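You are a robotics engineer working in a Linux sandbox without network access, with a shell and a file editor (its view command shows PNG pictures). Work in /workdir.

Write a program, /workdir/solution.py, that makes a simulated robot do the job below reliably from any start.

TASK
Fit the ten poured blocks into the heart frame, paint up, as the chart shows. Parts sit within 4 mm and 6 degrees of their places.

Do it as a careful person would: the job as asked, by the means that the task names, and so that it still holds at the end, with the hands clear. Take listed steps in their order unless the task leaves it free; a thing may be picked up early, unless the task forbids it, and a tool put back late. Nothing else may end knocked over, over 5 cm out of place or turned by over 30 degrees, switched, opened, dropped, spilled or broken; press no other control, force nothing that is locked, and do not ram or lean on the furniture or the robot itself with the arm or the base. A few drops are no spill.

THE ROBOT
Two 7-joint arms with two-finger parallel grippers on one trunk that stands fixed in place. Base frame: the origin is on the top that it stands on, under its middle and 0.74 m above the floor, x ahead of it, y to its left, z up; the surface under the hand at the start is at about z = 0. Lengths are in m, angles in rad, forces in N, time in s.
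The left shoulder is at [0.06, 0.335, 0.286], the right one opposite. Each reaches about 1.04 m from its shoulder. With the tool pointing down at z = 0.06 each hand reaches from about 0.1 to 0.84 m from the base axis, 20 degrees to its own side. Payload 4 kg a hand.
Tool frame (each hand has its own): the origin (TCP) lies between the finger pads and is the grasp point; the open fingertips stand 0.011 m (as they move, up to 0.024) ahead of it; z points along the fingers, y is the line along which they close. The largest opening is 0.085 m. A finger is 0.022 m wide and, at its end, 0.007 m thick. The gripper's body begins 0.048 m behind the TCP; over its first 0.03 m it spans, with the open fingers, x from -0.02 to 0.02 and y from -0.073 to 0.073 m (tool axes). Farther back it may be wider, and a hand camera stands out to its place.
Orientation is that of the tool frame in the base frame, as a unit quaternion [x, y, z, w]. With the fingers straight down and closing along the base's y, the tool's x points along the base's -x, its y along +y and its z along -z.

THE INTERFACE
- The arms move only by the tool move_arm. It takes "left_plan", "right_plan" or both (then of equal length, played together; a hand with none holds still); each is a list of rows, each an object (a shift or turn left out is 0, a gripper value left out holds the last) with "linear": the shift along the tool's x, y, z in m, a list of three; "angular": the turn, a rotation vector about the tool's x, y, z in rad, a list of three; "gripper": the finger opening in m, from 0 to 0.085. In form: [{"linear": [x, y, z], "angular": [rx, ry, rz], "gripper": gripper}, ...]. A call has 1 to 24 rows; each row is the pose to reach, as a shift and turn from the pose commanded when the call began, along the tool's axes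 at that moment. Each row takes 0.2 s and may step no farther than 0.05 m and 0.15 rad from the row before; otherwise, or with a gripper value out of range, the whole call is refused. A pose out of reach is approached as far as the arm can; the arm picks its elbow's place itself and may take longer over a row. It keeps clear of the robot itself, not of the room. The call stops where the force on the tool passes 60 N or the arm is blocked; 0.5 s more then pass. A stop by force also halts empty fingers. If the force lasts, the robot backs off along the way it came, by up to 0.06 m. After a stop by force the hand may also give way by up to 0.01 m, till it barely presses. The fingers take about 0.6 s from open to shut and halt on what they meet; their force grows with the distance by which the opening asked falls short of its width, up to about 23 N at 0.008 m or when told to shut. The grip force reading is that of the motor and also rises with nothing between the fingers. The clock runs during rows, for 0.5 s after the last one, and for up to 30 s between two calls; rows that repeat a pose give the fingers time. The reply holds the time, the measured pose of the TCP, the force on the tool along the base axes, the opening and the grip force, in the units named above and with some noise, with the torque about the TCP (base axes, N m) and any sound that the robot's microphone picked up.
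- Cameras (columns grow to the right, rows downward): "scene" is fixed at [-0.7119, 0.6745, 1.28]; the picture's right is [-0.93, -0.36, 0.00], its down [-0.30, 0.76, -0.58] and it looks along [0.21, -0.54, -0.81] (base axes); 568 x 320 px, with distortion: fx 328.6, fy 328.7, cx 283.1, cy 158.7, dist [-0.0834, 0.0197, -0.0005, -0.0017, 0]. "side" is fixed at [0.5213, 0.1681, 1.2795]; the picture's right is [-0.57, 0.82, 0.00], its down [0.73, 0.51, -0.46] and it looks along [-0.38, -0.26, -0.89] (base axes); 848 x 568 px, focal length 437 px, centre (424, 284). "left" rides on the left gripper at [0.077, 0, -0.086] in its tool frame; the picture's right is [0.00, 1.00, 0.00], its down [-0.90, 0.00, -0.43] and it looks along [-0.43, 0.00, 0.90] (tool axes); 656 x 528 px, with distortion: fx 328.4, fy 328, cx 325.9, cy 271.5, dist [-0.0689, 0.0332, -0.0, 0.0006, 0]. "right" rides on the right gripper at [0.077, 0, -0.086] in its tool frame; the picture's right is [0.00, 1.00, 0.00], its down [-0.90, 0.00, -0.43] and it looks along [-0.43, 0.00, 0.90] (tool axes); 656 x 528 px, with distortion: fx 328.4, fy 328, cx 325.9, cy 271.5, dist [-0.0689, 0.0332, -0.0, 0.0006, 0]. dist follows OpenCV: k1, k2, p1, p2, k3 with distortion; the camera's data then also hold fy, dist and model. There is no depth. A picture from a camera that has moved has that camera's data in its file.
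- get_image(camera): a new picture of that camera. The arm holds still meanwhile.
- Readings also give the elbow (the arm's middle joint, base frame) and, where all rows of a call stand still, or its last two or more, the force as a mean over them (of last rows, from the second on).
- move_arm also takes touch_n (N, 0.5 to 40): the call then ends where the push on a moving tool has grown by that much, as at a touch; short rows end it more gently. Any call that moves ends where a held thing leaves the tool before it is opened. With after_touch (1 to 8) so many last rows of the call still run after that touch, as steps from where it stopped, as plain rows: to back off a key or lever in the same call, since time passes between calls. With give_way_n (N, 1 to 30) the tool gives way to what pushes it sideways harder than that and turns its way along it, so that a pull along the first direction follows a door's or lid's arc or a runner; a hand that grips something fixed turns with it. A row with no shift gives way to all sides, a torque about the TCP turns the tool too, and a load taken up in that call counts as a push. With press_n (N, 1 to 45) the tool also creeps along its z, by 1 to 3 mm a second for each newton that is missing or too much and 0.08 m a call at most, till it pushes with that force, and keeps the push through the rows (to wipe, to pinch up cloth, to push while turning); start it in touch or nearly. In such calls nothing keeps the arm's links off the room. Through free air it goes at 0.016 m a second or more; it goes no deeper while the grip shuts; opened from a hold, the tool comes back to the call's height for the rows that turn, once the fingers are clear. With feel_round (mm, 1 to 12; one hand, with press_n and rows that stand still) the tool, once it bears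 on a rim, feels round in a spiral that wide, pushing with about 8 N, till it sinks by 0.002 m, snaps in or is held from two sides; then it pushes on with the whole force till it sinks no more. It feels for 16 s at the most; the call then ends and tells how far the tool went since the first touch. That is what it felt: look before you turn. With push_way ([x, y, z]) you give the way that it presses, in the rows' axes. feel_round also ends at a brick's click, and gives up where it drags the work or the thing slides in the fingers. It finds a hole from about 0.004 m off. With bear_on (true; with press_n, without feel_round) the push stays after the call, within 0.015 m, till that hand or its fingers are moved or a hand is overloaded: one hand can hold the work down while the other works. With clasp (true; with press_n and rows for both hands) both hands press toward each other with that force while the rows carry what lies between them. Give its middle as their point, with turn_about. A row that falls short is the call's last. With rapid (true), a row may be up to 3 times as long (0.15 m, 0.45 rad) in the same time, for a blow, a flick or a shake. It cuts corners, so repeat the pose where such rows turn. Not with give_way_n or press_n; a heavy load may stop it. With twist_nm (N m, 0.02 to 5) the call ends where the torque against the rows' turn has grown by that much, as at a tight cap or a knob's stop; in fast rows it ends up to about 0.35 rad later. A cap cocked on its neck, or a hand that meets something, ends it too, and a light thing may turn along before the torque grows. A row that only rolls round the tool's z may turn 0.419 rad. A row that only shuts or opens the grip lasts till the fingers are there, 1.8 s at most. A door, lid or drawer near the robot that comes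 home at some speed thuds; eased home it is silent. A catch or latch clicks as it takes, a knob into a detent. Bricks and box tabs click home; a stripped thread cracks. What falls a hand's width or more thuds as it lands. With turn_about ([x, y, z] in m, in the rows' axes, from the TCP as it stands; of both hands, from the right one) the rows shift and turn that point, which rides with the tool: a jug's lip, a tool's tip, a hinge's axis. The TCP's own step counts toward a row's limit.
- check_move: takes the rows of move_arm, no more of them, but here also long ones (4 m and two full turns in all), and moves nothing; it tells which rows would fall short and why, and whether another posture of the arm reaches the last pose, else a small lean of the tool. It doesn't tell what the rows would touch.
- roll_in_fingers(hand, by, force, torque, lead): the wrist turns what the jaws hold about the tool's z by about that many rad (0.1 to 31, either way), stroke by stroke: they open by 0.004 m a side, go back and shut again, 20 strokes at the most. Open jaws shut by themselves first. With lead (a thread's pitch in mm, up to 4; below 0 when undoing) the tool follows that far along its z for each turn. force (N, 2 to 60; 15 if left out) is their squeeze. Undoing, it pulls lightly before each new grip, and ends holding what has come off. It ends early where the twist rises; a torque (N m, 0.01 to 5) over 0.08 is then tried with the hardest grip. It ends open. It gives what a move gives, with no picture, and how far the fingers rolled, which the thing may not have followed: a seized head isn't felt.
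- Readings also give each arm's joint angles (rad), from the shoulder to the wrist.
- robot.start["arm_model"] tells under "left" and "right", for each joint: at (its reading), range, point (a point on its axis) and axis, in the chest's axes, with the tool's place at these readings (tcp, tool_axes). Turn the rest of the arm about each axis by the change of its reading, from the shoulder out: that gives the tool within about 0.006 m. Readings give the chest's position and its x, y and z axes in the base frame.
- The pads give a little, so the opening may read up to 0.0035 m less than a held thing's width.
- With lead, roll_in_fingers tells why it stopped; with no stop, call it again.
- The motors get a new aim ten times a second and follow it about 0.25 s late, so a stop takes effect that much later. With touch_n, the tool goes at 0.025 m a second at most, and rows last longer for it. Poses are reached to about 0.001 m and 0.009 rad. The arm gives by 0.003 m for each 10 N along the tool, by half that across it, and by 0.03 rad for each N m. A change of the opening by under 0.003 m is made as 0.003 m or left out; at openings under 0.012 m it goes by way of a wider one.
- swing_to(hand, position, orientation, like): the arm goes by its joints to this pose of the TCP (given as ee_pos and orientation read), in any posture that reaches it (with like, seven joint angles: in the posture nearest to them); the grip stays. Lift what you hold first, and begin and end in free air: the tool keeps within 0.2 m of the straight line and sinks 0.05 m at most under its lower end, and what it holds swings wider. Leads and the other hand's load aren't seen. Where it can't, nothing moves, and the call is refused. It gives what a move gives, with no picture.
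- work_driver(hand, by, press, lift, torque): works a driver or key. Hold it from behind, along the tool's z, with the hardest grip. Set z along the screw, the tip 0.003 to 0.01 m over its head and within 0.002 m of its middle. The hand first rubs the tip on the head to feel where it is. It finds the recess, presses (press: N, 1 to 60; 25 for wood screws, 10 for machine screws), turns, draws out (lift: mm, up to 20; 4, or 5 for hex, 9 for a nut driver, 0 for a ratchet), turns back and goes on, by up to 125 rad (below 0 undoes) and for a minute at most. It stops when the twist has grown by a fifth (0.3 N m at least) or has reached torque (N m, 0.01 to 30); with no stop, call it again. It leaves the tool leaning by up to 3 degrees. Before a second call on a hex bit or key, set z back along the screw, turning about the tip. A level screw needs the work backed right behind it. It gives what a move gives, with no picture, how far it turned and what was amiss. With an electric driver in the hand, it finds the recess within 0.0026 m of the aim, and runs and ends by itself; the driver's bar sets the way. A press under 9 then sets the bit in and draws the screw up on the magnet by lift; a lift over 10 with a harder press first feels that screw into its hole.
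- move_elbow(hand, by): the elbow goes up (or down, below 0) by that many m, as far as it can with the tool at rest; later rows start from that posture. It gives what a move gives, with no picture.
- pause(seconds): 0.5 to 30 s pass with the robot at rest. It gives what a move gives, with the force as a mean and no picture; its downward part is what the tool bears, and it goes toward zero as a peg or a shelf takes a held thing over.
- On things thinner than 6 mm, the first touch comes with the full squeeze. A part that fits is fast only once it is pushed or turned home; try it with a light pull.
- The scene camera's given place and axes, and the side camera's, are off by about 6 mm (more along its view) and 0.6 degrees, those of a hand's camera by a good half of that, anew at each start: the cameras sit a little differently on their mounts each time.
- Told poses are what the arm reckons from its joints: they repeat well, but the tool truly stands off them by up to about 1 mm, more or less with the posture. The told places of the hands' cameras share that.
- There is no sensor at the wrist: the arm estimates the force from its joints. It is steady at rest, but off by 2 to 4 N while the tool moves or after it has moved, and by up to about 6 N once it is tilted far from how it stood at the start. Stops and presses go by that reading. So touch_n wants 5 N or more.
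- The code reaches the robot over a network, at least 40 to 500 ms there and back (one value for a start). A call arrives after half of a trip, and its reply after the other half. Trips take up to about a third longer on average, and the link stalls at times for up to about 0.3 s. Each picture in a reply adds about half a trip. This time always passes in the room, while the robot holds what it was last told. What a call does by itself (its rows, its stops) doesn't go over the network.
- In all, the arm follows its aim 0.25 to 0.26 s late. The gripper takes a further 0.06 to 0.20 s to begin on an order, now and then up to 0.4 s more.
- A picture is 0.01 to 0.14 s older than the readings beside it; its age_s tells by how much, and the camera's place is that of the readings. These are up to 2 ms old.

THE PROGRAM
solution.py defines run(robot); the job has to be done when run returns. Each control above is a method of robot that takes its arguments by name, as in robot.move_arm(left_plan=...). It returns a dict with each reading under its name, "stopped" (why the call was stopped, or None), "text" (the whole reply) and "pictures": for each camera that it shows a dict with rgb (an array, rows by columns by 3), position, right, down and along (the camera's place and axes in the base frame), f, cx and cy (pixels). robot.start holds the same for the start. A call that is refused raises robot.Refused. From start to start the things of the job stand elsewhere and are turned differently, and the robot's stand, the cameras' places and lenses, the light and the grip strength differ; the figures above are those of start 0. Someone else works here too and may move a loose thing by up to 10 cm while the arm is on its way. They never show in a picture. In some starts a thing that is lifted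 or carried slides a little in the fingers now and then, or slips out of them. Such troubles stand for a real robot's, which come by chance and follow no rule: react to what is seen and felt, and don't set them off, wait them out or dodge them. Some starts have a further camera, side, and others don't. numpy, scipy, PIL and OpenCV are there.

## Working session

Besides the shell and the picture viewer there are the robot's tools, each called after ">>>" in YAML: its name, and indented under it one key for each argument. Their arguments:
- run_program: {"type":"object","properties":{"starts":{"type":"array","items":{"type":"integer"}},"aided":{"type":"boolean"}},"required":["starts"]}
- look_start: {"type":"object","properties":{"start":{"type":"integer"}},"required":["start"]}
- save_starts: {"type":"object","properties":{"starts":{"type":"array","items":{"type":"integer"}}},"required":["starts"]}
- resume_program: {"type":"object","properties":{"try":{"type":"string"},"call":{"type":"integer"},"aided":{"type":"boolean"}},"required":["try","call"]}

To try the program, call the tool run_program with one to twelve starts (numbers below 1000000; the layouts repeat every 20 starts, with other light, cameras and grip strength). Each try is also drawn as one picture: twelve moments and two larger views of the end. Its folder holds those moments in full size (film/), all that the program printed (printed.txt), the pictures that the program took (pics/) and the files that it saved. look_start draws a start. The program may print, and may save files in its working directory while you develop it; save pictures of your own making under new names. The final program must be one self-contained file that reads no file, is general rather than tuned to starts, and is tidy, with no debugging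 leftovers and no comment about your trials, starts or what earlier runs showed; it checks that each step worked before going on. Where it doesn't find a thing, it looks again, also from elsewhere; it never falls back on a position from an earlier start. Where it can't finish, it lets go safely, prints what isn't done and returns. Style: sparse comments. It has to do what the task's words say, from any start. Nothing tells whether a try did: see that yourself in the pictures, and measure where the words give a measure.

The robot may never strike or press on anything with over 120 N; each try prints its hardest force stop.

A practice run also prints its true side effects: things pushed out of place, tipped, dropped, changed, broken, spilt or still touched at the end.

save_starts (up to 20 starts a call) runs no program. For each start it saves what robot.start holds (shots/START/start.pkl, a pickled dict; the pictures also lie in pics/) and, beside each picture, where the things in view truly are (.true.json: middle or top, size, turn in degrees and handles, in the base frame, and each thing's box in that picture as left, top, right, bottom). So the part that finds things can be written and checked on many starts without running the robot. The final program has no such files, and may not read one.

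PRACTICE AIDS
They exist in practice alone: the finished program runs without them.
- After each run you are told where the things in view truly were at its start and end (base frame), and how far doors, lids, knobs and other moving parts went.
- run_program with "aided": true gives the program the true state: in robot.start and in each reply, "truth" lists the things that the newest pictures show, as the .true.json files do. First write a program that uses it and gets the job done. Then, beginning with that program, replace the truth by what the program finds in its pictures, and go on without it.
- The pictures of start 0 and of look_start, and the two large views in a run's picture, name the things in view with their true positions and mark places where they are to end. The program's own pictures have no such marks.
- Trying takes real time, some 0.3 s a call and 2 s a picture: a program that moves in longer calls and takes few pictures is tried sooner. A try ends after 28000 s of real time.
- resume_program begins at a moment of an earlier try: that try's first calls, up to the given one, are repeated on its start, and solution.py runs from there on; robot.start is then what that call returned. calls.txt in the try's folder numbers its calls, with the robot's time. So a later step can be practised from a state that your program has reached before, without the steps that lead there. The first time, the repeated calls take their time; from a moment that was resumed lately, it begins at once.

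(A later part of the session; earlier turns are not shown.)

```bash
cd /workdir; sed -n 402,434p runs/012_start13/log.txt | cut -c1-230; echo; sed -n 497,530p runs/012_start4/log.txt | cut -c1-230;  sed -n 555,600p runs/012_start4/log.txt | grep "in frame\|entry\|seat\|held\|STOP" | cut -c1-230
```

```text
== c274 t464 block 7 lower right medium block [168.65 -13.91  31.54]
  entry [-7.   -4.75] room 2.63 now [ -237.44   160.75   -19.81     1.5      6.05 -2371.33]
  plan right cost 0.24 (168.7 -13.9 40.0 | -3.853 0.000 0.00) (419.5 -152.8 60.4 | -1.481 -0.001 0.00) True
  c276 t466 r -> (168.7 -13.9 85.0 | -3.853 0.000 0.00) err [-0.65 -0.39 -0.71  2.5   2.08  5.63] F [-0.6, 0.7, 0.5] w56.2 q3567 0.3 -0.3 0.5 -1.6 e0.66 
  pic83 frame False (382.1 -135.0 29.4 0.089) fit 0.00/0.02 missing [] measured [7, 8] strangers [] low 
  c278 t469 r -> (168.5 -14.3 40.0 | -3.854 0.000 0.00) err [ 0.29  0.07 -0.61  5.71  3.75 -1.38] F [0.5, 0.2, 3.1] w56.2 q3567 0.3 -0.4 0.4 -1.6 e0.64 
  c279 grip 0.0 -> 35.3
  pic84 frame False (382.1 -135.0 29.4 0.089) fit 0.00/0.00 missing [] measured [7, 8] strangers [] low 
  c281 t473 r -> (168.6 -13.9 101.2 | -3.855 0.003 -0.00) err [ 0.5  -0.6   0.15  0.    0.    0.  ] F [0.4, 1.8, -2.3] w35.3 q3567 0.4 -0.3 0.6 -1.7 e0.67 
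  held True [0.99, 0.0, 1.0] [ 0.31  0.08  5.6  -4.92 -3.53  5.98]
  entry [-7.   -4.75] room 2.63 now [ -237.62   160.49   -20.02    -0.15     3.   -2367.31]
  c283 t479 r -> (412.7 -158.3 101.2 | -1.487 0.005 0.00) err [0.25 0.09 0.43 4.35 2.1  1.72] F [-1.7, 2.5, 1.0] w35.3 q3567 -0.3 0.2 0.7 1.0 e0.65 
  held True [0.97] [ 0.31  0.08  5.61 -5.27 -3.62  5.05]
  pic85 frame True (382.2 -135.0 29.1 0.091) fit 0.98/0.31 missing [] measured [0, 1, 2, 3, 4, 5, 6] strangers [] low 
  entry [-6.75 -4.75] room 2.51 now [-6.91 -4.73 41.83  2.71 -4.85  2.15]
  c285 t484 r -> (413.1 -158.2 60.8 | -1.485 0.005 0.00) err [-0.    0.12 -0.07  0.71  0.39  0.24] F [-0.9, 1.8, 1.5] w35.3 q3567 -0.2 0.2 0.6 1.0 e0.64 
  held True [0.97] [ 0.31  0.09  5.62 -5.59 -3.71  4.92]
  pic86 frame True (382.3 -135.0 29.3 0.090) fit 0.90/0.25 missing [] measured [1, 2, 3, 4, 5, 6] strangers [] low 
  seat [1.75 0.5 ] now [-6.83 -4.61  0.7   1.74 -4.63  1.37]
  c287 t486 r -> (421.2 -152.2 59.5 | -1.486 0.006 0.00) err [-3.79 -2.06  0.52  1.39 -3.86 -7.  ] F [-7.0, -2.0, 3.1] w35.3 q3567 -0.2 0.2 0.6 1.0 e0.63 
  c288 grip 56.0 -> 56.5
  c289 t490 r -> (416.7 -154.4 120.6 | -1.485 0.005 -0.01) err [ 3.59  2.46 -1.    0.01 -0.24  5.65] F [0.1, 0.1, 1.5] w56.2 q3567 -0.3 0.2 0.8 1.0 e0.66 
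  pic87 frame True (382.8 -135.2 29.3 0.092) fit 0.96/0.56 missing [] measured [0, 1, 2, 3, 4, 5, 6, 7] strangers [] low  1:0.85/1.00
  in frame: 0(-1.1 0.3 0.0 -0.4°) 1(3.6 4.3 6.3 4.6°) 2(-1.1 0.9 0.0 0.4°) 3(-1.6 0.6 0.0 -0.4°) 4(-0.9 0.0 0.1 -0.2°) 5(-1.5 0.7 0.0 1.5°) 6(-0.3 1.0 0.1 1.6°) 7(-3.6 -1.1 0.0 0.1°)
lower right medium block: the block is not in its place
  RECOVER
  c291 t492 r -> (420.3 -151.9 150.0 | -1.485 0.004 -0.00) err [ 0.4  -0.1   0.2  -0.   -1.35 -1.47] F [-1.6, 1.0, -0.8] w56.2 q3567 -0.3 0.2 0.8 1.0 e0.67 
  c292 grip 56.0 -> 56.2
  pic88 frame True (382.9 -135.5 29.0 0.092) fit 0.97/0.58 missing [] measured [0, 1, 2, 3, 4, 5, 6, 7] strangers [] low 
== c293 t493 block 1 right low block [454.52 -95.38  46.29]
right low block: no grasp reaches the block
  RECOVER
  c294 t496 r -> (420.8 -152.0 170.3 | -1.485 0.003 -0.00) err [-0.2   0.1  -0.9  -2.83 -0.   -0.  ] F [-2.5, 0.5, -0.6] w56.2 q3567 -0.3 0.2 0.9 1.0 e0.67 

== c341 t611 block 7 lower right medium block [ 184.46 -173.13   31.23]
  entry [-7. -5.] room 2.51 now [  150.76  -113.96   -19.54     0.76     0.24 -2610.59]
  plan left cost 0.49 (184.5 -173.1 40.0 | 0.462 0.000 0.00) (308.6 -30.7 60.1 | 3.072 0.000 0.00) True
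  c343 t614 l -> (184.5 -173.1 85.0 | 0.462 0.000 0.00) err [ 0.24 -0.27  0.09  2.56  0.    0.  ] F [-0.4, -0.2, -0.4] w56.0 q3567 -0.3 0.3 0.9 1.1 e0.59 
  pic97 frame False (332.1 3.5 29.1 -1.640) fit 0.52/0.13 missing [] measured [7, 8] strangers [] low 
  c345 t617 l -> (184.1 -173.4 40.0 | 0.462 0.000 0.00) err [-0.11  0.14 -0.21  2.6   1.95  0.46] F [-0.8, -0.9, -0.4] w56.0 q3567 -0.3 0.3 0.8 1.1 e0.57 
  c346 grip 0.0 -> 35.3
  pic98 frame False (332.1 3.5 29.1 -1.640) fit 0.00/0.00 missing [] measured [7] strangers [] low 
  c348 t620 l -> (184.1 -173.3 100.9 | 0.464 0.002 0.00) err [0.2  0.5  0.65 0.   0.   0.  ] F [-0.5, -1.5, -1.7] w35.3 q3567 -0.3 0.2 0.9 1.2 e0.60 
  held True [1.0, 0.0, 1.0] [-0.1  -0.17  5.67 -3.71  0.07 -4.33]
  entry [-7. -5.] room 2.51 now [  150.96  -114.12   -19.47     0.66     1.   -2612.35]
  c350 t627 l -> (304.2 -23.4 100.8 | 3.077 0.004 0.00) err [ 0.1   0.34 -0.42  2.98  6.48  5.69] F [-1.4, -1.4, -1.4] w35.3 q3567 0.4 -0.3 0.7 -0.6 e0.64 
  held True [0.76, 0.82, 0.82] [-0.1   0.13  5.13 48.35 -0.16  2.96]
  pic99 frame True (331.7 2.8 28.6 -1.641) fit 0.94/0.32 missing [] measured [0, 1, 2, 3, 4, 5, 6] strangers [] low 
  entry [-6.5 -4.5] room 2.49 now [-7.97 -4.25 40.64 59.71 -4.76 11.19]
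   STOP stopped in row 17 (left hand): the force on the tool changed by as much as  | []
  c352 t632 l -> (304.4 -24.7 60.8 | 3.068 -0.048 0.00) err [ 0.17 -0.33  0.94 -0.86 -7.76 -1.93] F [-0.8, -1.0, 1.2] w35.3 q3567 0.3 -0.4 0.7 -0.5 e0.62 FAILED
  held True [0.88, 0.88, 0.88] [-0.14  0.14  5.13 48.4  -0.18  1.69]
  pic100 frame True (331.9 2.9 29.1 -1.641) fit 0.95/0.24 missing [] measured [1, 2, 3, 4, 5, 6] strangers [] low 
  seat [1.75 0.5 ] now [-6.14 -4.56  1.45 -6.58  2.09 -2.51]
   STOP stopped in row 8 (left hand): the force on the tool changed by as much as w | []
  c354 t636 l -> (309.0 -33.2 59.7 | 3.070 -0.048 0.00) err [-1.73  4.5   1.95 -0.27 -1.93 -8.2 ] F [-1.5, 1.2, 0.1] w35.3 q3567 0.3 -0.4 0.7 -0.5 e0.61 FAILED
  c355 grip 56.0 -> 56.3
  c356 t638 l -> (307.7 -29.1 121.2 | 3.072 -0.050 -0.01) err [-0.75 -0.57  0.8  -2.16  2.2   5.98] F [0.1, -1.7, -1.1] w56.0 q3567 0.4 -0.3 0.9 -0.6 e0.64 
  pic101 frame True (331.8 0.7 29.1 -1.640) fit 0.98/0.42 missing [] measured [0, 1, 2, 3, 4, 5, 6, 7] strangers [] low 
  in frame: 0(-1.3 -0.1 0.0 0.1°) 1(-0.1 1.7 0.2 2.2°) 2(-1.8 0.7 0.0 1.0°) 3(-0.6 1.4 0.0 0.9°) 4(-1.3 0.1 0.1 -0.4°) 5(-2.9 0.5 0.0 3.8°) 6(-0.2 0.8 0.1 3.6°) 7(-3.4 -2.6 0.1 -0.1°)
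lower right medium block: the block is not in its place
  RECOVER
  c358 t640 l -> (307.0 -29.7 150.0 | 3.070 -0.048 -0.01) err [ 0.4   0.2   0.    0.05 -0.07 -2.  ] F [1.2, -0.5, -2.8] w56.0 q3567 0.4 -0.3 1.0 -0.6 e0.65 
  c359 grip 56.0 -> 56.0
  pic102 frame True (331.7 1.2 28.7 -1.640) fit 1.00/0.45 missing [] measured [0, 1, 2, 3, 4, 5, 6, 7] strangers [] low  8:0.88/0.84
== c360 t641 block 7 lower right medium block [305.77 -29.48  50.84]
  entry [-7.   -5.75] room 1.91 now [-3.29 -2.6   0.04 -1.03  0.22 -0.46]
  plan left cost 1.21 (305.8 -29.5 65.3 | 3.071 0.000 0.00) (145.3 -0.6 45.5 | 3.071 0.001 0.00) True
  held True [0.0, 0.0, 0.0] [ 0.    0.    5.25 -0.   -0.    0.  ]
  entry [-6.75 -5.75] room 1.81 now [ -21.94 -163.28  -19.65   -3.72    0.24   -5.91]
  held True [0.91, 0.91, 0.91] [-0.08  0.35  5.26 -0.1  -0.05 -0.95]
  entry [-7.   -5.75] room 1.95 now [-6.67 -5.69 41.32  2.83  4.17  3.62]
  held True [0.9, 0.9, 0.9] [-0.08  0.36  5.26 -0.2  -0.1  -1.37]
  seat [1.38 0.  ] now [-6.62 -6.51  0.9   5.95 -2.4   2.82]
   STOP stopped in row 8 (left hand): the force on the tool changed by as much as w | []
  in frame: 0(-1.3 -0.2 0.0 0.1°) 1(-0.9 3.5 0.1 4.0°) 2(-1.8 0.7 0.0 1.0°) 3(-0.6 1.3 0.0 0.9°) 4(-1.3 0.1 0.1 -0.3°) 5(-3.3 0.2 0.1 3.4°) 6(-0.9 0.4 0.1 2.9°) 7(-3.6 -2.3 0.0 -0.1°)
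  held True [0.96, 0.99, 0.99] [-0.    0.05 -0.22  0.   -3.27  4.77]
  held True [0.89, 0.88, 0.89] [ 0.05  0.09 -0.21 -0.24 -3.31  5.21]
   STOP stopped in row 6 (left hand): the force on the tool changed by as much as w | []
  in frame: 0(-1.3 -0.2 0.0 0.2°) 1(-0.7 3.5 0.1 4.0°) 2(-1.6 0.6 0.0 0.9°) 3(-0.4 1.3 0.0 0.9°) 4(-1.1 -0.0 0.1 -0.3°) 5(-3.1 0.1 0.1 3.3°) 6(-0.8 0.2 0.1 2.3°)
  entry [0. 0.] room 1.02 now [-0.71  3.48  0.1  -0.89  0.2  69.09]
```

```bash
cd /workdir; grep -n "TOSS\|FLIP" runs/012_start5/log.txt; L=$(grep -n "TOSS 4" runs/012_start5/log.txt | cut -d: -f1); sed -n "$L,$((L+48))p" runs/012_start5/log.txt | cut -c1-215
```

```text
139:TOSS 3 (386.4 -19.5 110.4 | -3.018 -0.367 -0.90)
188:TOSS 4 (334.3 -16.0 112.4 | 2.795 0.057 -0.46)
TOSS 4 (334.3 -16.0 112.4 | 2.795 0.057 -0.46)
  c128 grip 60.0 -> 60.4
  c129 t262 l -> (328.4 -32.9 146.9 | 2.795 0.060 -0.46) err [ 0.51 -0.19  0.23 -1.94 -0.11  1.94] F [-1.9, 0.2, -0.2] w60.4 q3567 0.6 0.0 1.2 -0.7 e0.59 
  c130 grip 0.0 -> 0.0
lower left medium block: tossed
  RECOVER
  c131 grip 0.0 -> 0.0
  c132 t266 l -> (328.8 -33.2 166.7 | 2.793 0.060 -0.46) err [0.7 0.2 1.  0.  0.  0. ] F [-2.8, 1.6, -0.8] w0.0 q3567 0.6 0.0 1.3 -0.7 e0.60 
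  c133 grip 56.0 -> 56.4
  pic40 frame True (343.2 -64.1 29.1 -1.525) fit 1.00/0.53 missing [4, 7] measured [0, 1, 2, 3] strangers [(-0.07, 0.26), (0.02, -0.18), (0.23, -0.64), (0.29, -0.58)] low  8:0.84/1.00
== c134 t268 block 4 lower left medium block None
  c135 t271 l -> (327.7 -20.3 200.0 | 3.044 0.000 0.00) err [-0.11 -0.26  0.1   1.7   0.    0.  ] F [-1.4, 0.6, -2.3] w56.4 q3567 0.6 -0.3 1.1 -0.6 e0.66 
  pic41 frame True (342.6 -64.3 28.6 -1.526) fit 1.00/0.75 missing [4, 7] measured [0, 1, 2, 3, 5] strangers [(-0.07, 0.26), (0.02, -0.18), (0.23, -0.64), (0.29, -0.58)] low 
  c137 grip 85.0 -> 85.2
  c139 t281 l -> (278.1 -26.5 165.0 | 0.020 0.000 0.00) err [-0.39  0.81 -0.6  -0.13  2.    0.02] F [0.0, 0.2, -0.6] w85.2 q3567 -0.2 0.1 0.9 2.0 e0.67 
  pic42 frame True (341.8 -63.9 28.6 -1.528) fit 0.87/0.72 missing [4, 7] measured [0, 2, 3, 5] strangers [(-0.07, 0.26), (0.02, -0.18), (0.23, -0.64), (0.29, -0.58)] low 
  c141 t286 l -> (335.3 -69.8 165.0 | 1.674 0.000 0.00) err [ 0.28 -0.84  0.4  -1.49 -0.14  2.83] F [-1.5, 0.6, -2.1] w85.2 q3567 0.2 -0.1 1.0 0.6 e0.64 
  pic43 frame True (342.4 -64.6 29.0 -1.523) fit 0.97/0.78 missing [4, 7] measured [0, 1, 2, 3] strangers [(-0.07, 0.26), (0.02, -0.18), (0.23, -0.64), (0.29, -0.58)] low 
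  c143 t292 l -> (377.5 -16.2 165.0 | 3.313 0.000 0.00) err [-0.84  0.25 -0.5  -1.41  1.82  2.16] F [-1.2, 0.4, -0.8] w85.2 q3567 0.7 -0.4 1.0 -0.6 e0.64 
  pic44 frame True (342.8 -64.5 28.4 -1.525) fit 0.94/0.76 missing [4, 7] measured [0, 1, 2, 3, 5] strangers [(-0.07, 0.26), (0.02, -0.18), (0.23, -0.64), (0.29, -0.58)] low  5:0.89/0.99 5:0.89/0.99
  c145 t296 l -> (327.1 29.7 165.0 | 4.798 0.000 0.00) err [ 0.15 -0.15  0.6   3.39 -2.83 -0.13] F [-2.7, 0.7, -0.5] w85.2 q3567 1.1 -0.6 1.0 -1.9 e0.63 
  pic45 frame True (342.2 -64.5 28.4 -1.522) fit 0.89/0.73 missing [4, 7] measured [0, 2, 3] strangers [(-0.07, 0.26), (0.02, -0.18), (0.23, -0.64), (0.29, -0.58)] low 
  FALLEN? pic45 4 [327.71 -20.34 119.09]
  solid lower left medium block 0.03 [331.62 135.8   36.51] tilt 115 low -0.5
  solid lower right medium block 0.03 [338.34 137.99  27.89] tilt 107 low 5.9
  fallen -> None []
  elbow left dt13.1 [ 1.23  0.41  0.53  1.89 -0.26  0.91 -2.23] [0.1241, 0.1689, 0.67] None
  c148 t312 l -> (18.2 -181.1 170.0 | 3.689 0.000 0.00) err [-0.33 -1.11  0.3   1.33  3.01 -3.31] F [-0.5, -0.6, 0.7] w85.2 q3567 0.2 -0.1 1.1 -2.1 e0.63 
  pic46 frame False (342.2 -64.5 28.4 -1.522) fit 0.00/0.00 missing [4] measured [7, 9] strangers [(-0.07, 0.26), (0.23, -0.64), (0.29, -0.58)] low  7:0.40/1.00 4:0.21/1.00 4:0.18/1.00
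   STOP None | []
   STOP None | []
   STOP None | []
  c152 t318 l -> (-175.0 196.8 170.0 | 2.715 0.000 0.00) err [  78.72 -279.02    0.    689.03   -1.46   -4.23] F [-2.0, 1.3, -1.3] w85.2 q3567 -0.5 0.3 1.0 -2.4 e0.65 FAILED
lower left medium block: the move was cut short
  RECOVER
  c153 t319 l -> (-96.3 -82.2 190.0 | 3.404 -0.001 -0.00) err [-0.2 -0.7 -0.2  0.   0.   0. ] F [-1.2, 2.2, -1.2] w85.2 q3567 -0.5 0.2 1.0 -2.4 e0.66 
  c154 grip 56.0 -> 56.4
  pic47 frame False (342.2 -64.5 28.4 -1.522) fit 0.00/0.00 missing [4] measured [7] strangers [(-0.07, 0.26), (0.23, -0.64), (0.29, -0.58)] low 
== c155 t321 block 4 lower left medium block None
  c156 t324 l -> (-96.5 -82.9 330.0 | 3.404 -0.001 -0.00) err [-1.   0.2 -0.6  0.   0.   0. ] F [0.0, 0.3, -1.0] w56.4 q3567 -0.5 0.2 1.4 -2.3 e0.68 
  swing left dt7.7 [ 1.87  0.31 -0.08  1.31  0.03  1.52 -0.02] None
  c158 t336 l -> (327.7 -20.3 200.0 | 2.222 0.000 0.00) err [-0.71 -0.06  0.2  -0.69  0.    0.  ] F [-0.7, 0.3, -0.9] w56.4 q3567 0.3 -0.2 1.0 0.2 e0.67 
  pic48 frame True (342.6 -64.4 28.6 -1.525) fit 0.98/0.67 missing [4] measured [0, 1, 2, 3] strangers [(-0.07, 0.26), (0.23, -0.64), (0.29, -0.58)] low 
  c160 grip 85.0 -> 85.2
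  c161 t343 l -> (278.1 -26.5 165.0 | 0.020 0.000 0.00) err [ 0.11  0.31  0.7   1.87  2.02 -1.98] F [-0.2, 1.3, -1.4] w85.2 q3567 -0.2 0.1 0.9 2.0 e0.67 
  pic49 frame True (342.3 -63.6 28.7 -1.526) fit 0.85/0.71 missing [4] measured [0, 2, 3, 5] strangers [(-0.07, 0.26), (0.23, -0.64), (0.29, -0.58)] low  0:0.89/1.00 0:0.89/1.00
  c163 t348 l -> (335.3 -69.8 165.0 | 1.674 0.000 0.00) err [ 0.18 -0.04 -0.5  -0.16 -1.48  1.34] F [-2.5, 1.0, -0.4] w85.2 q3567 0.2 -0.1 1.0 0.6 e0.64 
  pic50 frame True (342.3 -64.6 28.9 -1.524) fit 0.95/0.80 missing [4] measured [0, 1, 2, 3] strangers [(-0.07, 0.26), (0.23, -0.64), (0.29, -0.58)] low 
  c165 t353 l -> (377.5 -16.2 165.0 | 3.313 0.000 0.00) err [-0.24 -0.15  0.2   0.59  1.82  2.17] F [-1.3, 0.3, -0.4] w85.2 q3567 0.7 -0.4 1.0 -0.6 e0.64 
```

```bash
cd /workdir; sed -n 365,372p runs/012_start4/log.txt | cut -c1-215; sed -n 426,478p runs/012_start4/log.txt | grep -v "entry\|held\|grip" | cut -c1-215; echo; sed -n 200,216p runs/012_start13/log.txt | grep -v "entry\|held\|grip"| cut -c1-215
```

```text
  pic73 frame False (332.4 1.9 29.2 -1.643) fit 0.00/0.04 missing [] measured [5] strangers [] low 
  c254 t468 l -> (316.3 -237.4 106.6 | 3.132 0.004 -0.00) err [0.2  0.   0.38 0.   0.   0.  ] F [0.0, -0.6, -2.3] w35.3 q3567 0.2 -0.2 1.2 -1.0 e0.54 
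  held False [0.0, 0.0, 0.0] [ 0.16  0.29 -0.01  5.2   3.87 -3.77]
  entry [-1.75 -3.  ] room 3.08 now [  203.93   -60.21   -19.86     0.62    -1.63 -3083.11]
   STOP stopped in row 8 (left hand): the held thing left the tool; the commanded p | []
  c255 t470 l -> (387.8 -36.0 106.7 | -0.068 0.005 0.00) err [ -45.18 -151.7     0.25 2395.59    2.68    3.13] F [1.5, -0.2, -1.4] w0.0 q3567 0.0 -0.0 1.1 -0.2 e0.57 FAILED
upper right medium block: the move was cut short
  RECOVER
  c293 t533 r -> (165.5 127.8 90.0 | -2.041 0.000 0.00) err [ 0.5  -0.44 -0.31 -2.43  2.37  3.79] F [-0.4, -1.9, -0.1] w56.0 q3567 -0.5 0.4 0.8 -0.6 e0.61 
  pic84 frame True (331.2 3.2 29.0 -1.639) fit 0.88/0.23 missing [] measured [6] strangers [] low 
  c295 t537 r -> (165.4 127.8 45.0 | -2.042 0.000 0.00) err [-0.67  0.91  1.39 -1.59  2.37  3.79] F [-0.5, -1.6, -2.0] w56.0 q3567 -0.4 0.5 0.7 -0.6 e0.59 
  pic85 frame False (331.2 3.2 29.0 -1.639) fit 0.91/0.14 missing [] measured [6] strangers [] low 
  c298 t540 r -> (164.9 128.0 107.3 | -2.043 0.002 0.00) err [ 0.4  -0.1  -0.12  0.    0.    0.  ] F [0.5, -0.7, -0.3] w35.3 q3567 -0.5 0.4 0.9 -0.6 e0.62 
  c300 t542 r -> (361.4 -14.0 107.3 | -2.832 0.005 0.00) err [-148.78  121.16    0.29  628.19   -9.73   -0.02] F [-0.7, -1.7, -0.2] w0.0 q3567 -0.5 0.4 0.9 -0.6 e0.62 FAILED
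middle right medium block: the move was cut short
  RECOVER
  c302 t544 r -> (212.5 107.2 150.0 | -2.202 -0.005 0.00) err [ 0.   -0.7   0.6   0.    0.91 -1.78] F [0.8, -1.5, -0.1] w0.0 q3567 -0.5 0.3 1.0 -0.6 e0.64 
  pic86 frame True (331.3 3.1 29.2 -1.640) fit 0.75/0.38 missing [] measured [0, 1, 2, 3, 4, 6] strangers [] low  0:0.90/1.00 6:0.22/1.00
== c304 t546 block 6 middle right medium block [177.25 123.47  31.21]
  plan right cost 0.12 (177.3 123.5 45.0 | -2.076 0.000 0.00) (345.3 -33.6 65.2 | -3.211 -0.000 0.00) True
  c306 t548 r -> (177.3 123.5 90.0 | -2.076 0.000 0.00) err [-0.28  0.59  0.09 -4.24 -2.44 -3.75] F [0.1, -1.4, -2.5] w55.6 q3567 -0.5 0.4 0.8 -0.6 e0.61 
  pic87 frame True (331.2 3.3 28.9 -1.636) fit 0.70/0.23 missing [] measured [4, 6] strangers [] low 
  c308 t551 r -> (177.4 123.5 45.0 | -2.077 0.000 0.00) err [0.97 0.16 0.49 3.36 3.44 2.04] F [-0.4, -1.8, -0.2] w55.6 q3567 -0.4 0.4 0.7 -0.6 e0.59 
  pic88 frame False (331.2 3.3 28.9 -1.636) fit 1.00/0.13 missing [] measured [6] strangers [] low 
  c311 t555 r -> (178.5 123.6 106.5 | -2.074 0.003 0.00) err [-0.7   0.6  -0.26 -0.   -0.7  -2.74] F [-0.4, -1.7, -3.5] w35.3 q3567 -0.5 0.4 0.9 -0.6 e0.62 
  c312 t558 r -> (343.4 -32.6 106.4 | -3.200 0.006 0.00) err [ 0.06 -0.7   0.47  0.3  -1.74 -0.12] F [-1.0, -0.7, -2.2] w35.3 q3567 -0.2 0.1 0.7 -1.0 e0.65 
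  pic89 frame True (331.9 3.8 29.2 -1.640) fit 0.93/0.55 missing [] measured [0, 1, 2, 3, 4, 5] strangers [] low 
  c314 t563 r -> (343.3 -31.6 66.5 | -3.206 0.006 0.00) err [ 0.22 -0.4  -0.22  0.83  0.05  1.81] F [-0.4, -0.8, -1.8] w35.3 q3567 -0.2 0.2 0.6 -1.0 e0.63 
  pic90 frame True (331.9 3.3 29.2 -1.639) fit 0.92/0.52 missing [] measured [0, 1, 2, 3, 5] strangers [] low 
  seat [1.38 0.88] now [-1.57 -3.32  0.74  0.87 -0.16 -0.71]
  c316 t565 r -> (347.5 -35.2 65.1 | -3.205 0.006 0.00) err [ 0.02  0.85  0.55 -0.71 -2.26 -0.13] F [-0.4, -1.4, -1.4] w35.3 q3567 -0.2 0.2 0.6 -1.0 e0.63 
  c318 t568 r -> (347.3 -34.8 124.5 | -3.206 0.004 -0.00) err [-0.1  -0.19  0.6  -2.01  1.93 -2.07] F [-0.5, -1.0, -2.3] w56.0 q3567 -0.2 0.1 0.8 -1.0 e0.66 
  pic91 frame True (332.1 3.5 29.1 -1.640) fit 0.95/0.65 missing [] measured [0, 1, 2, 3, 4, 5, 6] strangers [] low 
  in frame: 0(-1.2 -0.3 0.0 0.2°) 1(1.0 -0.2 0.0 0.2°) 2(-1.5 0.7 0.0 0.9°) 3(-0.4 1.3 0.0 0.8°) 4(-1.1 -0.1 0.0 -0.3°) 5(1.0 0.6 0.0 -0.1°) 6(1.1 0.9 0.1 0.0°)
== c319 t568 block 7 lower right medium block [ 111.8  -180.95   31.  ]
  c320 t574 r -> (240.0 -560.0 360.0 | -4.915 0.000 0.00) err [-1.5   0.6   0.7   2.48 -2.81  0.28] F [-1.4, -0.5, 0.9] w56.0 q3567 0.5 0.0 1.5 -0.9 e0.71 
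  plan left cost 1.66 (115.9 -178.9 33.4 | 3.599 -0.250 0.00) (188.6 -170.6 33.4 | 3.599 -0.250 0.00) True
  c322 t580 l -> (115.9 -178.9 78.4 | 3.599 -0.250 0.00) err [   68.1     37.92    17.9  -6387.3     15.4      2.86] F [0.8, -0.7, 0.1] w56.0 q3567 -0.3 -0.1 0.8 -1.5 e0.61 FAILED
lower right medium block: the move was cut short
  RECOVER
  c323 t582 l -> (184.0 -141.0 150.0 | -2.788 -0.235 0.00) err [-0.2  -0.7   0.5   0.2   2.3  -1.65] F [-0.1, -1.1, -0.9] w56.0 q3567 -0.3 -0.1 0.9 -1.5 e0.63 
  pic92 frame False (332.1 3.5 29.1 -1.640) fit 0.97/0.10 missing [] measured [7, 8] strangers [] low 
== c325 t583 block 7 lower right medium block [ 111.68 -180.75   31.03]
  c326 t586 l -> (183.9 -141.6 330.0 | -2.788 -0.232 0.00) err [ 0.  -0.1  0.2  0.   0.   0. ] F [-0.6, -1.7, -1.2] w56.0 q3567 -0.3 -0.1 1.4 -1.6 e0.67 
  swing left dt5.4 [ 1.3   0.42 -0.02  1.15  0.01  1.57 -0.01] None

== c132 t219 block 3 middle left medium block [ 342.08 -360.37   31.05]
  plan right cost 0.47 (342.1 -360.4 45.0 | -1.526 0.000 0.00) (344.9 -119.1 65.3 | -4.613 0.001 0.00) True
  c134 t222 r -> (342.1 -360.4 90.0 | -1.526 0.000 0.00) err [ 0.12 -1.07  0.29 -0.9   1.51 -4.21] F [0.8, 1.3, -0.1] w56.2 q3567 -0.6 0.5 0.5 1.2 e0.67 
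  pic44 frame False (382.5 -136.2 29.3 0.099) fit 0.00/0.00 missing [] measured [3] strangers [] low 
  c136 t224 r -> (342.3 -360.9 45.0 | -1.525 0.000 0.00) err [-0.54  0.6  -0.51 -2.01  1.51 -4.21] F [-0.8, 2.2, -0.1] w56.2 q3567 -0.4 0.6 0.4 1.1 e0.65 
  pic45 frame False (382.5 -136.2 29.3 0.099) fit 0.00/0.00 missing [] measured [3] strangers [] low  3:0.87/1.00 3:0.87/1.00
  c139 t228 r -> (342.2 -360.2 105.7 | -1.527 0.000 -0.01) err [ 0.2   0.    0.04  1.39 -1.44  1.39] F [-0.5, 2.2, -0.1] w35.3 q3567 -0.6 0.4 0.6 1.3 e0.68 
  c141 t233 r -> (358.6 -118.6 105.7 | -5.000 0.001 0.00) err [  13.35  -61.75   -0.54 7094.59    2.51   -2.  ] F [-1.5, 1.7, -0.3] w35.3 q3567 0.1 -0.1 0.6 -1.4 e0.67 FAILED
middle left medium block: the move was cut short
  RECOVER
  c143 t235 r -> (372.1 -180.4 105.7 | 2.094 0.002 -0.00) err [ 0.    0.   -0.12  0.    0.    0.  ] F [-1.6, 1.7, -0.3] w35.3 q3567 0.1 -0.1 0.6 -1.4 e0.67 
  c144 t237 r -> (372.1 -180.4 330.0 | 2.094 0.002 -0.00) err [-0.4   0.6   0.1   1.73  0.    0.  ] F [-1.7, 1.9, -0.1] w35.3 q3567 0.1 -0.0 1.4 -1.5 e0.70 
  swing right dt5.1 [ 0.48  0.08  0.04  1.61 -0.    1.45  0.  ] None
```

```bash
cd /workdir; cat dev/p2_x_solid.py; sed -n 1,75p dev/p2_vision.py; python3 dev/rp.py 12/5 40,41,42,43,44,47 3 0.7 1
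```

```text
WOOD = 0.9
TONES = np.array([0, WOOD, 1.7, 2.5])


def tone(rgb, cast=0.0):
    """About 0 for grey things and the table, 1 for bare wood and 2.5 for red paint."""
    return np.log1p(np.maximum(warm_share(rgb) - cast, 0) / 0.04)


def warm_share(rgb):
    return (rgb[..., 0] - rgb[..., 1]) / (rgb.sum(-1) + 30)


def alike(a, b):
    return np.exp(-((a - b) / (0.45 + 0.15 * b)) ** 2)


def skin(block, step):
    """Points all over a block, with their normals and tones."""
    cap = within(block.outline, step)
    sides, outward = wall(block.outline, block.height, step)
    points = np.vstack([at_z(cap, 0), at_z(cap, -block.height), sides])
    normals = np.vstack([np.repeat([[0, 0, 1], [0, 0, -1]], len(cap), 0), outward])
    inner = (block.depths[0] > 1.2 * MM).astype(np.float32)
    paint = tone(soften(block.paint[0], inner, 1.0))
    i, j = np.round((points[:, :2] - 1.5 * MM * normals[:, :2] - block.grids[0][0, 0]) / Block.CELLS[0]).astype(int).T
    painted = paint[np.clip(j, 0, len(paint) - 1), np.clip(i, 0, paint.shape[1] - 1)]
    return points, normals, np.where(points[:, 2] > -DRIP, painted, WOOD)


def creases(block, step):
    """Points on a block's edges, with the normals of the two faces that meet there and the edges' directions."""
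    rim, outward = (at_z(part, 0) for part in along(block.outline, step))
    up = np.tile([0, 0, 1.0], (len(rim), 1))
    ahead = np.cross(up, outward)
    parts = [(rim, outward, up, ahead), (rim - up * DRIP, outward, outward, ahead), (rim - up * block.height, outward, -up, ahead)]
    ways = np.roll(block.outline, -1, 0) - block.outline
    normals = at_z(ways[:, ::-1] * [1, -1] / norm(ways, axis=1)[:, None], 0)
    sharp = (normals * np.roll(normals, 1, 0)).sum(1) < 0.95
    parts += [(at_z(block.outline[sharp], -z), normals[sharp], np.roll(normals, 1, 0)[sharp], up[:sharp.sum()])
              for z in np.arange(step / 2, block.height, step)]
    return [np.vstack(column) for column in zip(*parts)]


class SolidSearch:
    """Finds how a block lies, whichever way up, by its tones and edges in pictures from all round.

    Each picture is laid flat on one level plane, and compared with the known things drawn on it too.
    """
    CELL, SIZE, LEVEL, WAYS = 1 * MM, 300, 0.035, 6
    # Rounds of the search: poses kept, copies of each, blur in cells, spacing of points in mm, tries.
    ROUNDS = ((3000, 1, 5, 7, 7), (900, 1, 3.5, 5, 10), (250, 1, 2.2, 4, 16), (40, 2, 1.3, 3, 24),
              (6, 4, 0.9, 2, 30), (1, 24, 0.6, 2, 25))

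    def __init__(self, views, spot, points, tones):
        self.spot, self.corner = spot, spot[:2] - self.SIZE * self.CELL / 2
        self.eyes = [view.pose[:3, 3] for view in views]
        self.ground = self.draw(np.r_[spot[:2], 1e3], points, tones)[0]
        cells = self.corner + grid(*[np.arange(self.SIZE) * self.CELL] * 2)
        self.heights, self.gains, self.news = [], [], []
        for view, eye in zip(views, self.eyes):
            pixels = view.project(apply(pose((0, 0, self.LEVEL)), cells))
            rgb = view.sample(pixels, cv2.GaussianBlur(view.rgb, (0, 0), 0.7))
            free = view.sample(pixels, view.free) > 0
            seen = tone(rgb, np.percentile(warm_share(view.rgb)[view.free > 0], 35))
            height, known = self.draw(eye, points, tones)
            explained = alike(seen, known)
            dy, dx = np.gradient(np.log(rgb + 25), axis=(0, 1))
            angles = (np.arange(self.WAYS) + 0.5) * np.pi / self.WAYS
            edges = [np.tanh(norm(dy * np.cos(a) - dx * np.sin(a), axis=2) / 0.12) for a in angles]
            edges = [e - cv2.GaussianBlur(e, (0, 0), 4) for e in edges]
            self.gains.append(np.float32([alike(seen, t) - explained for t in TONES] + edges) * free)
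            self.heights.append(np.where(free, height, 1).ravel())
            self.news.append(np.float32((1 - explained) * (seen > 0.4) * free))

    def index(self, eye, points):
        xy = eye[:2] + (points[..., :2] - eye[:2]) * ((eye[2] - self.LEVEL) / np.maximum(eye[2] - points[..., 2:], 0.01))
        cell = np.clip(((xy - self.corner) / self.CELL + 0.5).astype(np.int32), 0, self.SIZE - 1)
        return cell[..., 1] * self.SIZE + cell[..., 0]

    def draw(self, eye, points, tones):
        """The height and the tone of the known things, as seen from the eye."""
        order = np.argsort(points[:, 2])
        image = np.zeros((self.SIZE ** 2, 2), np.float32)
        image[self.index(eye, points[order])] = np.c_[points[:, 2], tones][order]
        return image.T.reshape(2, self.SIZE, self.SIZE)

    def starts(self, rng, count):
        """Places at which all the pictures show something unknown."""
        places = np.vstack([at_z(self.spot[:2] + grid(*[np.arange(-0.1, 0.101, 0.005)] * 2).reshape(-1, 2), z)
                            for z in np.arange(0.01, 0.09, 0.006)])
        news = [np.where(height[cells] < 1, cv2.GaussianBlur(new, (0, 0), 6).ravel()[cells], 0.2) + 0.02
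                for eye, new, height in zip(self.eyes, self.news, self.heights) for cells in [self.index(eye, places)]]
        odds = np.exp(5 * np.log(news).mean(0)) * (places[:, 2] > self.ground.ravel()[self.index(np.r_[self.spot[:2], 1e3], places)])
        return rng.choice(places, count, p=odds / odds.sum()) + rng.normal(0, 0.005, (count, 3))

    def merits(self, model, gains, turns, places):
        """For each pose: the area explained, the edge length met, the area sunk in things, the mean edge strength."""
        (points, normals, tones), (rims, lefts, rights, ways), step = model
        R = np.float32(turns.as_matrix().transpose(0, 2, 1))
        at, rim_at, ways = points @ R + np.float32(places[:, None]), rims @ R + np.float32(places[:, None]), ways @ R
        kinds = np.abs(tones[:, None] - TONES).argmin(1) * self.SIZE ** 2
        area = length = in_view = 0
        for eye, gain, height in zip(self.eyes, gains, self.heights):
            toward = np.einsum("nij,nj->ni", R, eye - places) / (eye[2] - places[:, 2:])
            cells = self.index(np.float32(eye), at)
            weight = np.maximum(toward @ normals.T, 0) * (at[..., 2] > height[cells] - 3 * MM)
            area += (weight * gain[kinds + cells]).sum(1)
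            cells = self.index(np.float32(eye), rim_at)
            flat = ways[..., :2] + ways[..., 2:] * ((places[:, :2] - eye[:2]) / (eye[2] - places[:, 2:]))[:, None]
            way = (np.arctan2(flat[..., 1], flat[..., 0]) * self.WAYS / np.pi + self.WAYS).astype(int) % self.WAYS
            weight = (np.maximum(toward @ lefts.T, toward @ rights.T) > 0.08) * (rim_at[..., 2] > height[cells] - 3 * MM)
            weight = weight * np.hypot(flat[..., 0], flat[..., 1])
            length += (weight * gain[(len(TONES) + way) * self.SIZE ** 2 + cells]).sum(1)
            in_view += weight.sum(1)
        ground = cv2.erode(self.ground, np.ones((4, 4))).ravel()[self.index(np.r_[self.spot[:2], 1e3], at)]
        sunk = np.clip((ground - at[..., 2]) / (4 * MM) - 0.25, 0, 1).sum(1)
        return np.array([area * step ** 2 / len(self.eyes), length * step / len(self.eyes), sunk * step ** 2, length / (in_view + 40)])

    def fit(self, block):
        """Climbs from many random poses; gives the best one's mean edge strength, and that pose."""
        rng = np.random.default_rng(0)
        count = self.ROUNDS[0][0]
        turns, places, score = Rotation.from_quat(rng.normal(size=(count, 4))), self.starts(rng, count), np.zeros(count)
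        for count, copies, blur, step, tries in self.ROUNDS:
            kept = np.repeat(np.argsort(-score)[:count], copies)
            turns, places = turns[kept], places[kept]
            surface, edges = ([np.float32(part) for part in parts(block, step * MM)] for parts in (skin, creases))
            surface[0] -= block.centre
            edges[0] -= block.centre
            model = surface, edges, step
            gains = [np.ravel([cv2.GaussianBlur(layer, (0, 0), blur) for layer in gain]) for gain in self.gains]
            weights = np.array([1, 12 * blur ** 0.6, -0.7, 0])
            score = weights @ self.merits(model, gains, turns, places)
            for _ in range(tries):
                size = blur * rng.uniform(0.2, 1.3, (len(kept), 1))
                new_turns = Rotation.from_rotvec(rng.normal(0, 0.045, places.shape) * size) * turns
                new_places = places + rng.normal(0, 0.9 * MM, places.shape) * size
                new = weights @ self.merits(model, gains, new_turns, new_places)
                better = (new > score)[:, None]
                turns = Rotation.from_quat(np.where(better, new_turns.as_quat(), turns.as_quat()))
                places, score = np.where(better, new_places, places), np.maximum(new, score)
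        best = score.argmax()
        T = from_twist(np.r_[places[best], turns[best].as_rotvec()]) @ pose(-block.centre)
        return self.merits(model, gains, turns, places)[3, best], T


Fit = namedtuple("Fit", "pose score seen spread")


class View:
    """A hand camera's picture, with the camera's pose and the place of the fingers in it."""

    def __init__(self, picture, mount, tool, opening):
        self.rgb = np.asarray(picture["rgb"], np.float32)[..., :3]
        self.pose = tool @ mount
        self.f = np.array([picture["f"], picture.get("fy", picture["f"])])
        self.middle = np.array([picture["cx"], picture["cy"]])
        self.dist = np.array(picture.get("dist", np.zeros(5)), float)
        self.tool = tool
        inside = np.pad(np.ones(np.subtract(self.rgb.shape[:2], 4), np.uint8), 2)
        self.free = self.hide(inside, [apply(tool, part) for part in finger_parts(opening)], 5)

    def rays(self, pixels):
        K = np.array([[self.f[0], 0, self.middle[0]], [0, self.f[1], self.middle[1]], [0, 0, 1]])
        flat = cv2.undistortPoints(np.asarray(pixels, float).reshape(-1, 1, 2), K, self.dist)[:, 0]
        return (at_z(flat, 1) @ self.pose[:3, :3].T).reshape(np.shape(pixels)[:-1] + (3,))

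    def on_level(self, pixels, z):
        rays = self.rays(pixels)
        return self.pose[:3, 3] + rays * (z - self.pose[2, 3]) / np.minimum(rays[..., 2:], -1e-3)

    def project(self, points):
        q = apply(inv(self.pose), points)
        x, y = np.clip(np.moveaxis(q[..., :2] / np.maximum(q[..., 2:], 1e-4), -1, 0), -2, 2)
        k1, k2, p1, p2, k3 = self.dist
        r2 = x * x + y * y
        rim = np.minimum(r2, 2.2)
        gain = 1 + rim * (k1 + rim * (k2 + rim * k3))
        bent = np.stack([x * gain + 2 * p1 * x * y + p2 * (r2 + 2 * x * x),
                         y * gain + 2 * p2 * x * y + p1 * (r2 + 2 * y * y)], -1)
        return (bent * self.f + self.middle).astype(np.float32)

    def sample(self, pixels, image=None):
        image = self.rgb if image is None else image
        return cv2.remap(image, pixels[..., 0], pixels[..., 1], cv2.INTER_LINEAR)

    def pixel_size(self, T):
        return max(apply(inv(self.pose), T[:3, 3])[2], 0.05) / self.f[0]

    def hide(self, mask, solids, margin=2):
        """The mask without the silhouettes of these sets of points."""
        mask = mask.copy()
        for points in solids:
            if apply(inv(self.pose), points)[:, 2].max() > 0.02:
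                hull = cv2.convexHull(np.round(self.project(points)).astype(np.int32))
                cv2.fillConvexPoly(mask, hull, 0)
                cv2.polylines(mask, [hull], True, 0, margin)
        return mask

    def redness(self):
        r, g, b = np.moveaxis(cv2.GaussianBlur(self.rgb, (0, 0), 0.8), -1, 0)
        return np.clip(((r - g) - 1.5 * np.maximum(g - b, 0)) / (r + 15) * 4 - 0.8, 0, 1)


def plane_motion(view, T, points):
    """How points of the plane T seem to move in it (n x 2 x 6) when T moves by a small twist."""
    x, y = points.T
    eye = apply(inv(T), view.pose[:3, 3])
    o, i = np.zeros(len(x)), np.ones(len(x))
    motion = np.stack([np.c_[i, o, o, o, o, -y], np.c_[o, i, o, o, o, x]], 1)
    return motion + ((points - eye[:2]) / eye[2])[:, :, None] * np.c_[o, o, i, y, -x, o][:, None]


def step_toward(T, prior, sigma, J, misfit, weight):
    """One Gauss-Newton step; gives the new pose and its standard deviations."""
    H = (J.T * weight) @ J + np.diag(1 / sigma ** 2)
    step = np.linalg.solve(H, (J.T * weight) @ misfit - to_twist(inv(prior) @ T) / sigma ** 2)
    return T @ from_twist(step), step, np.sqrt(np.diag(inv(H)))
```

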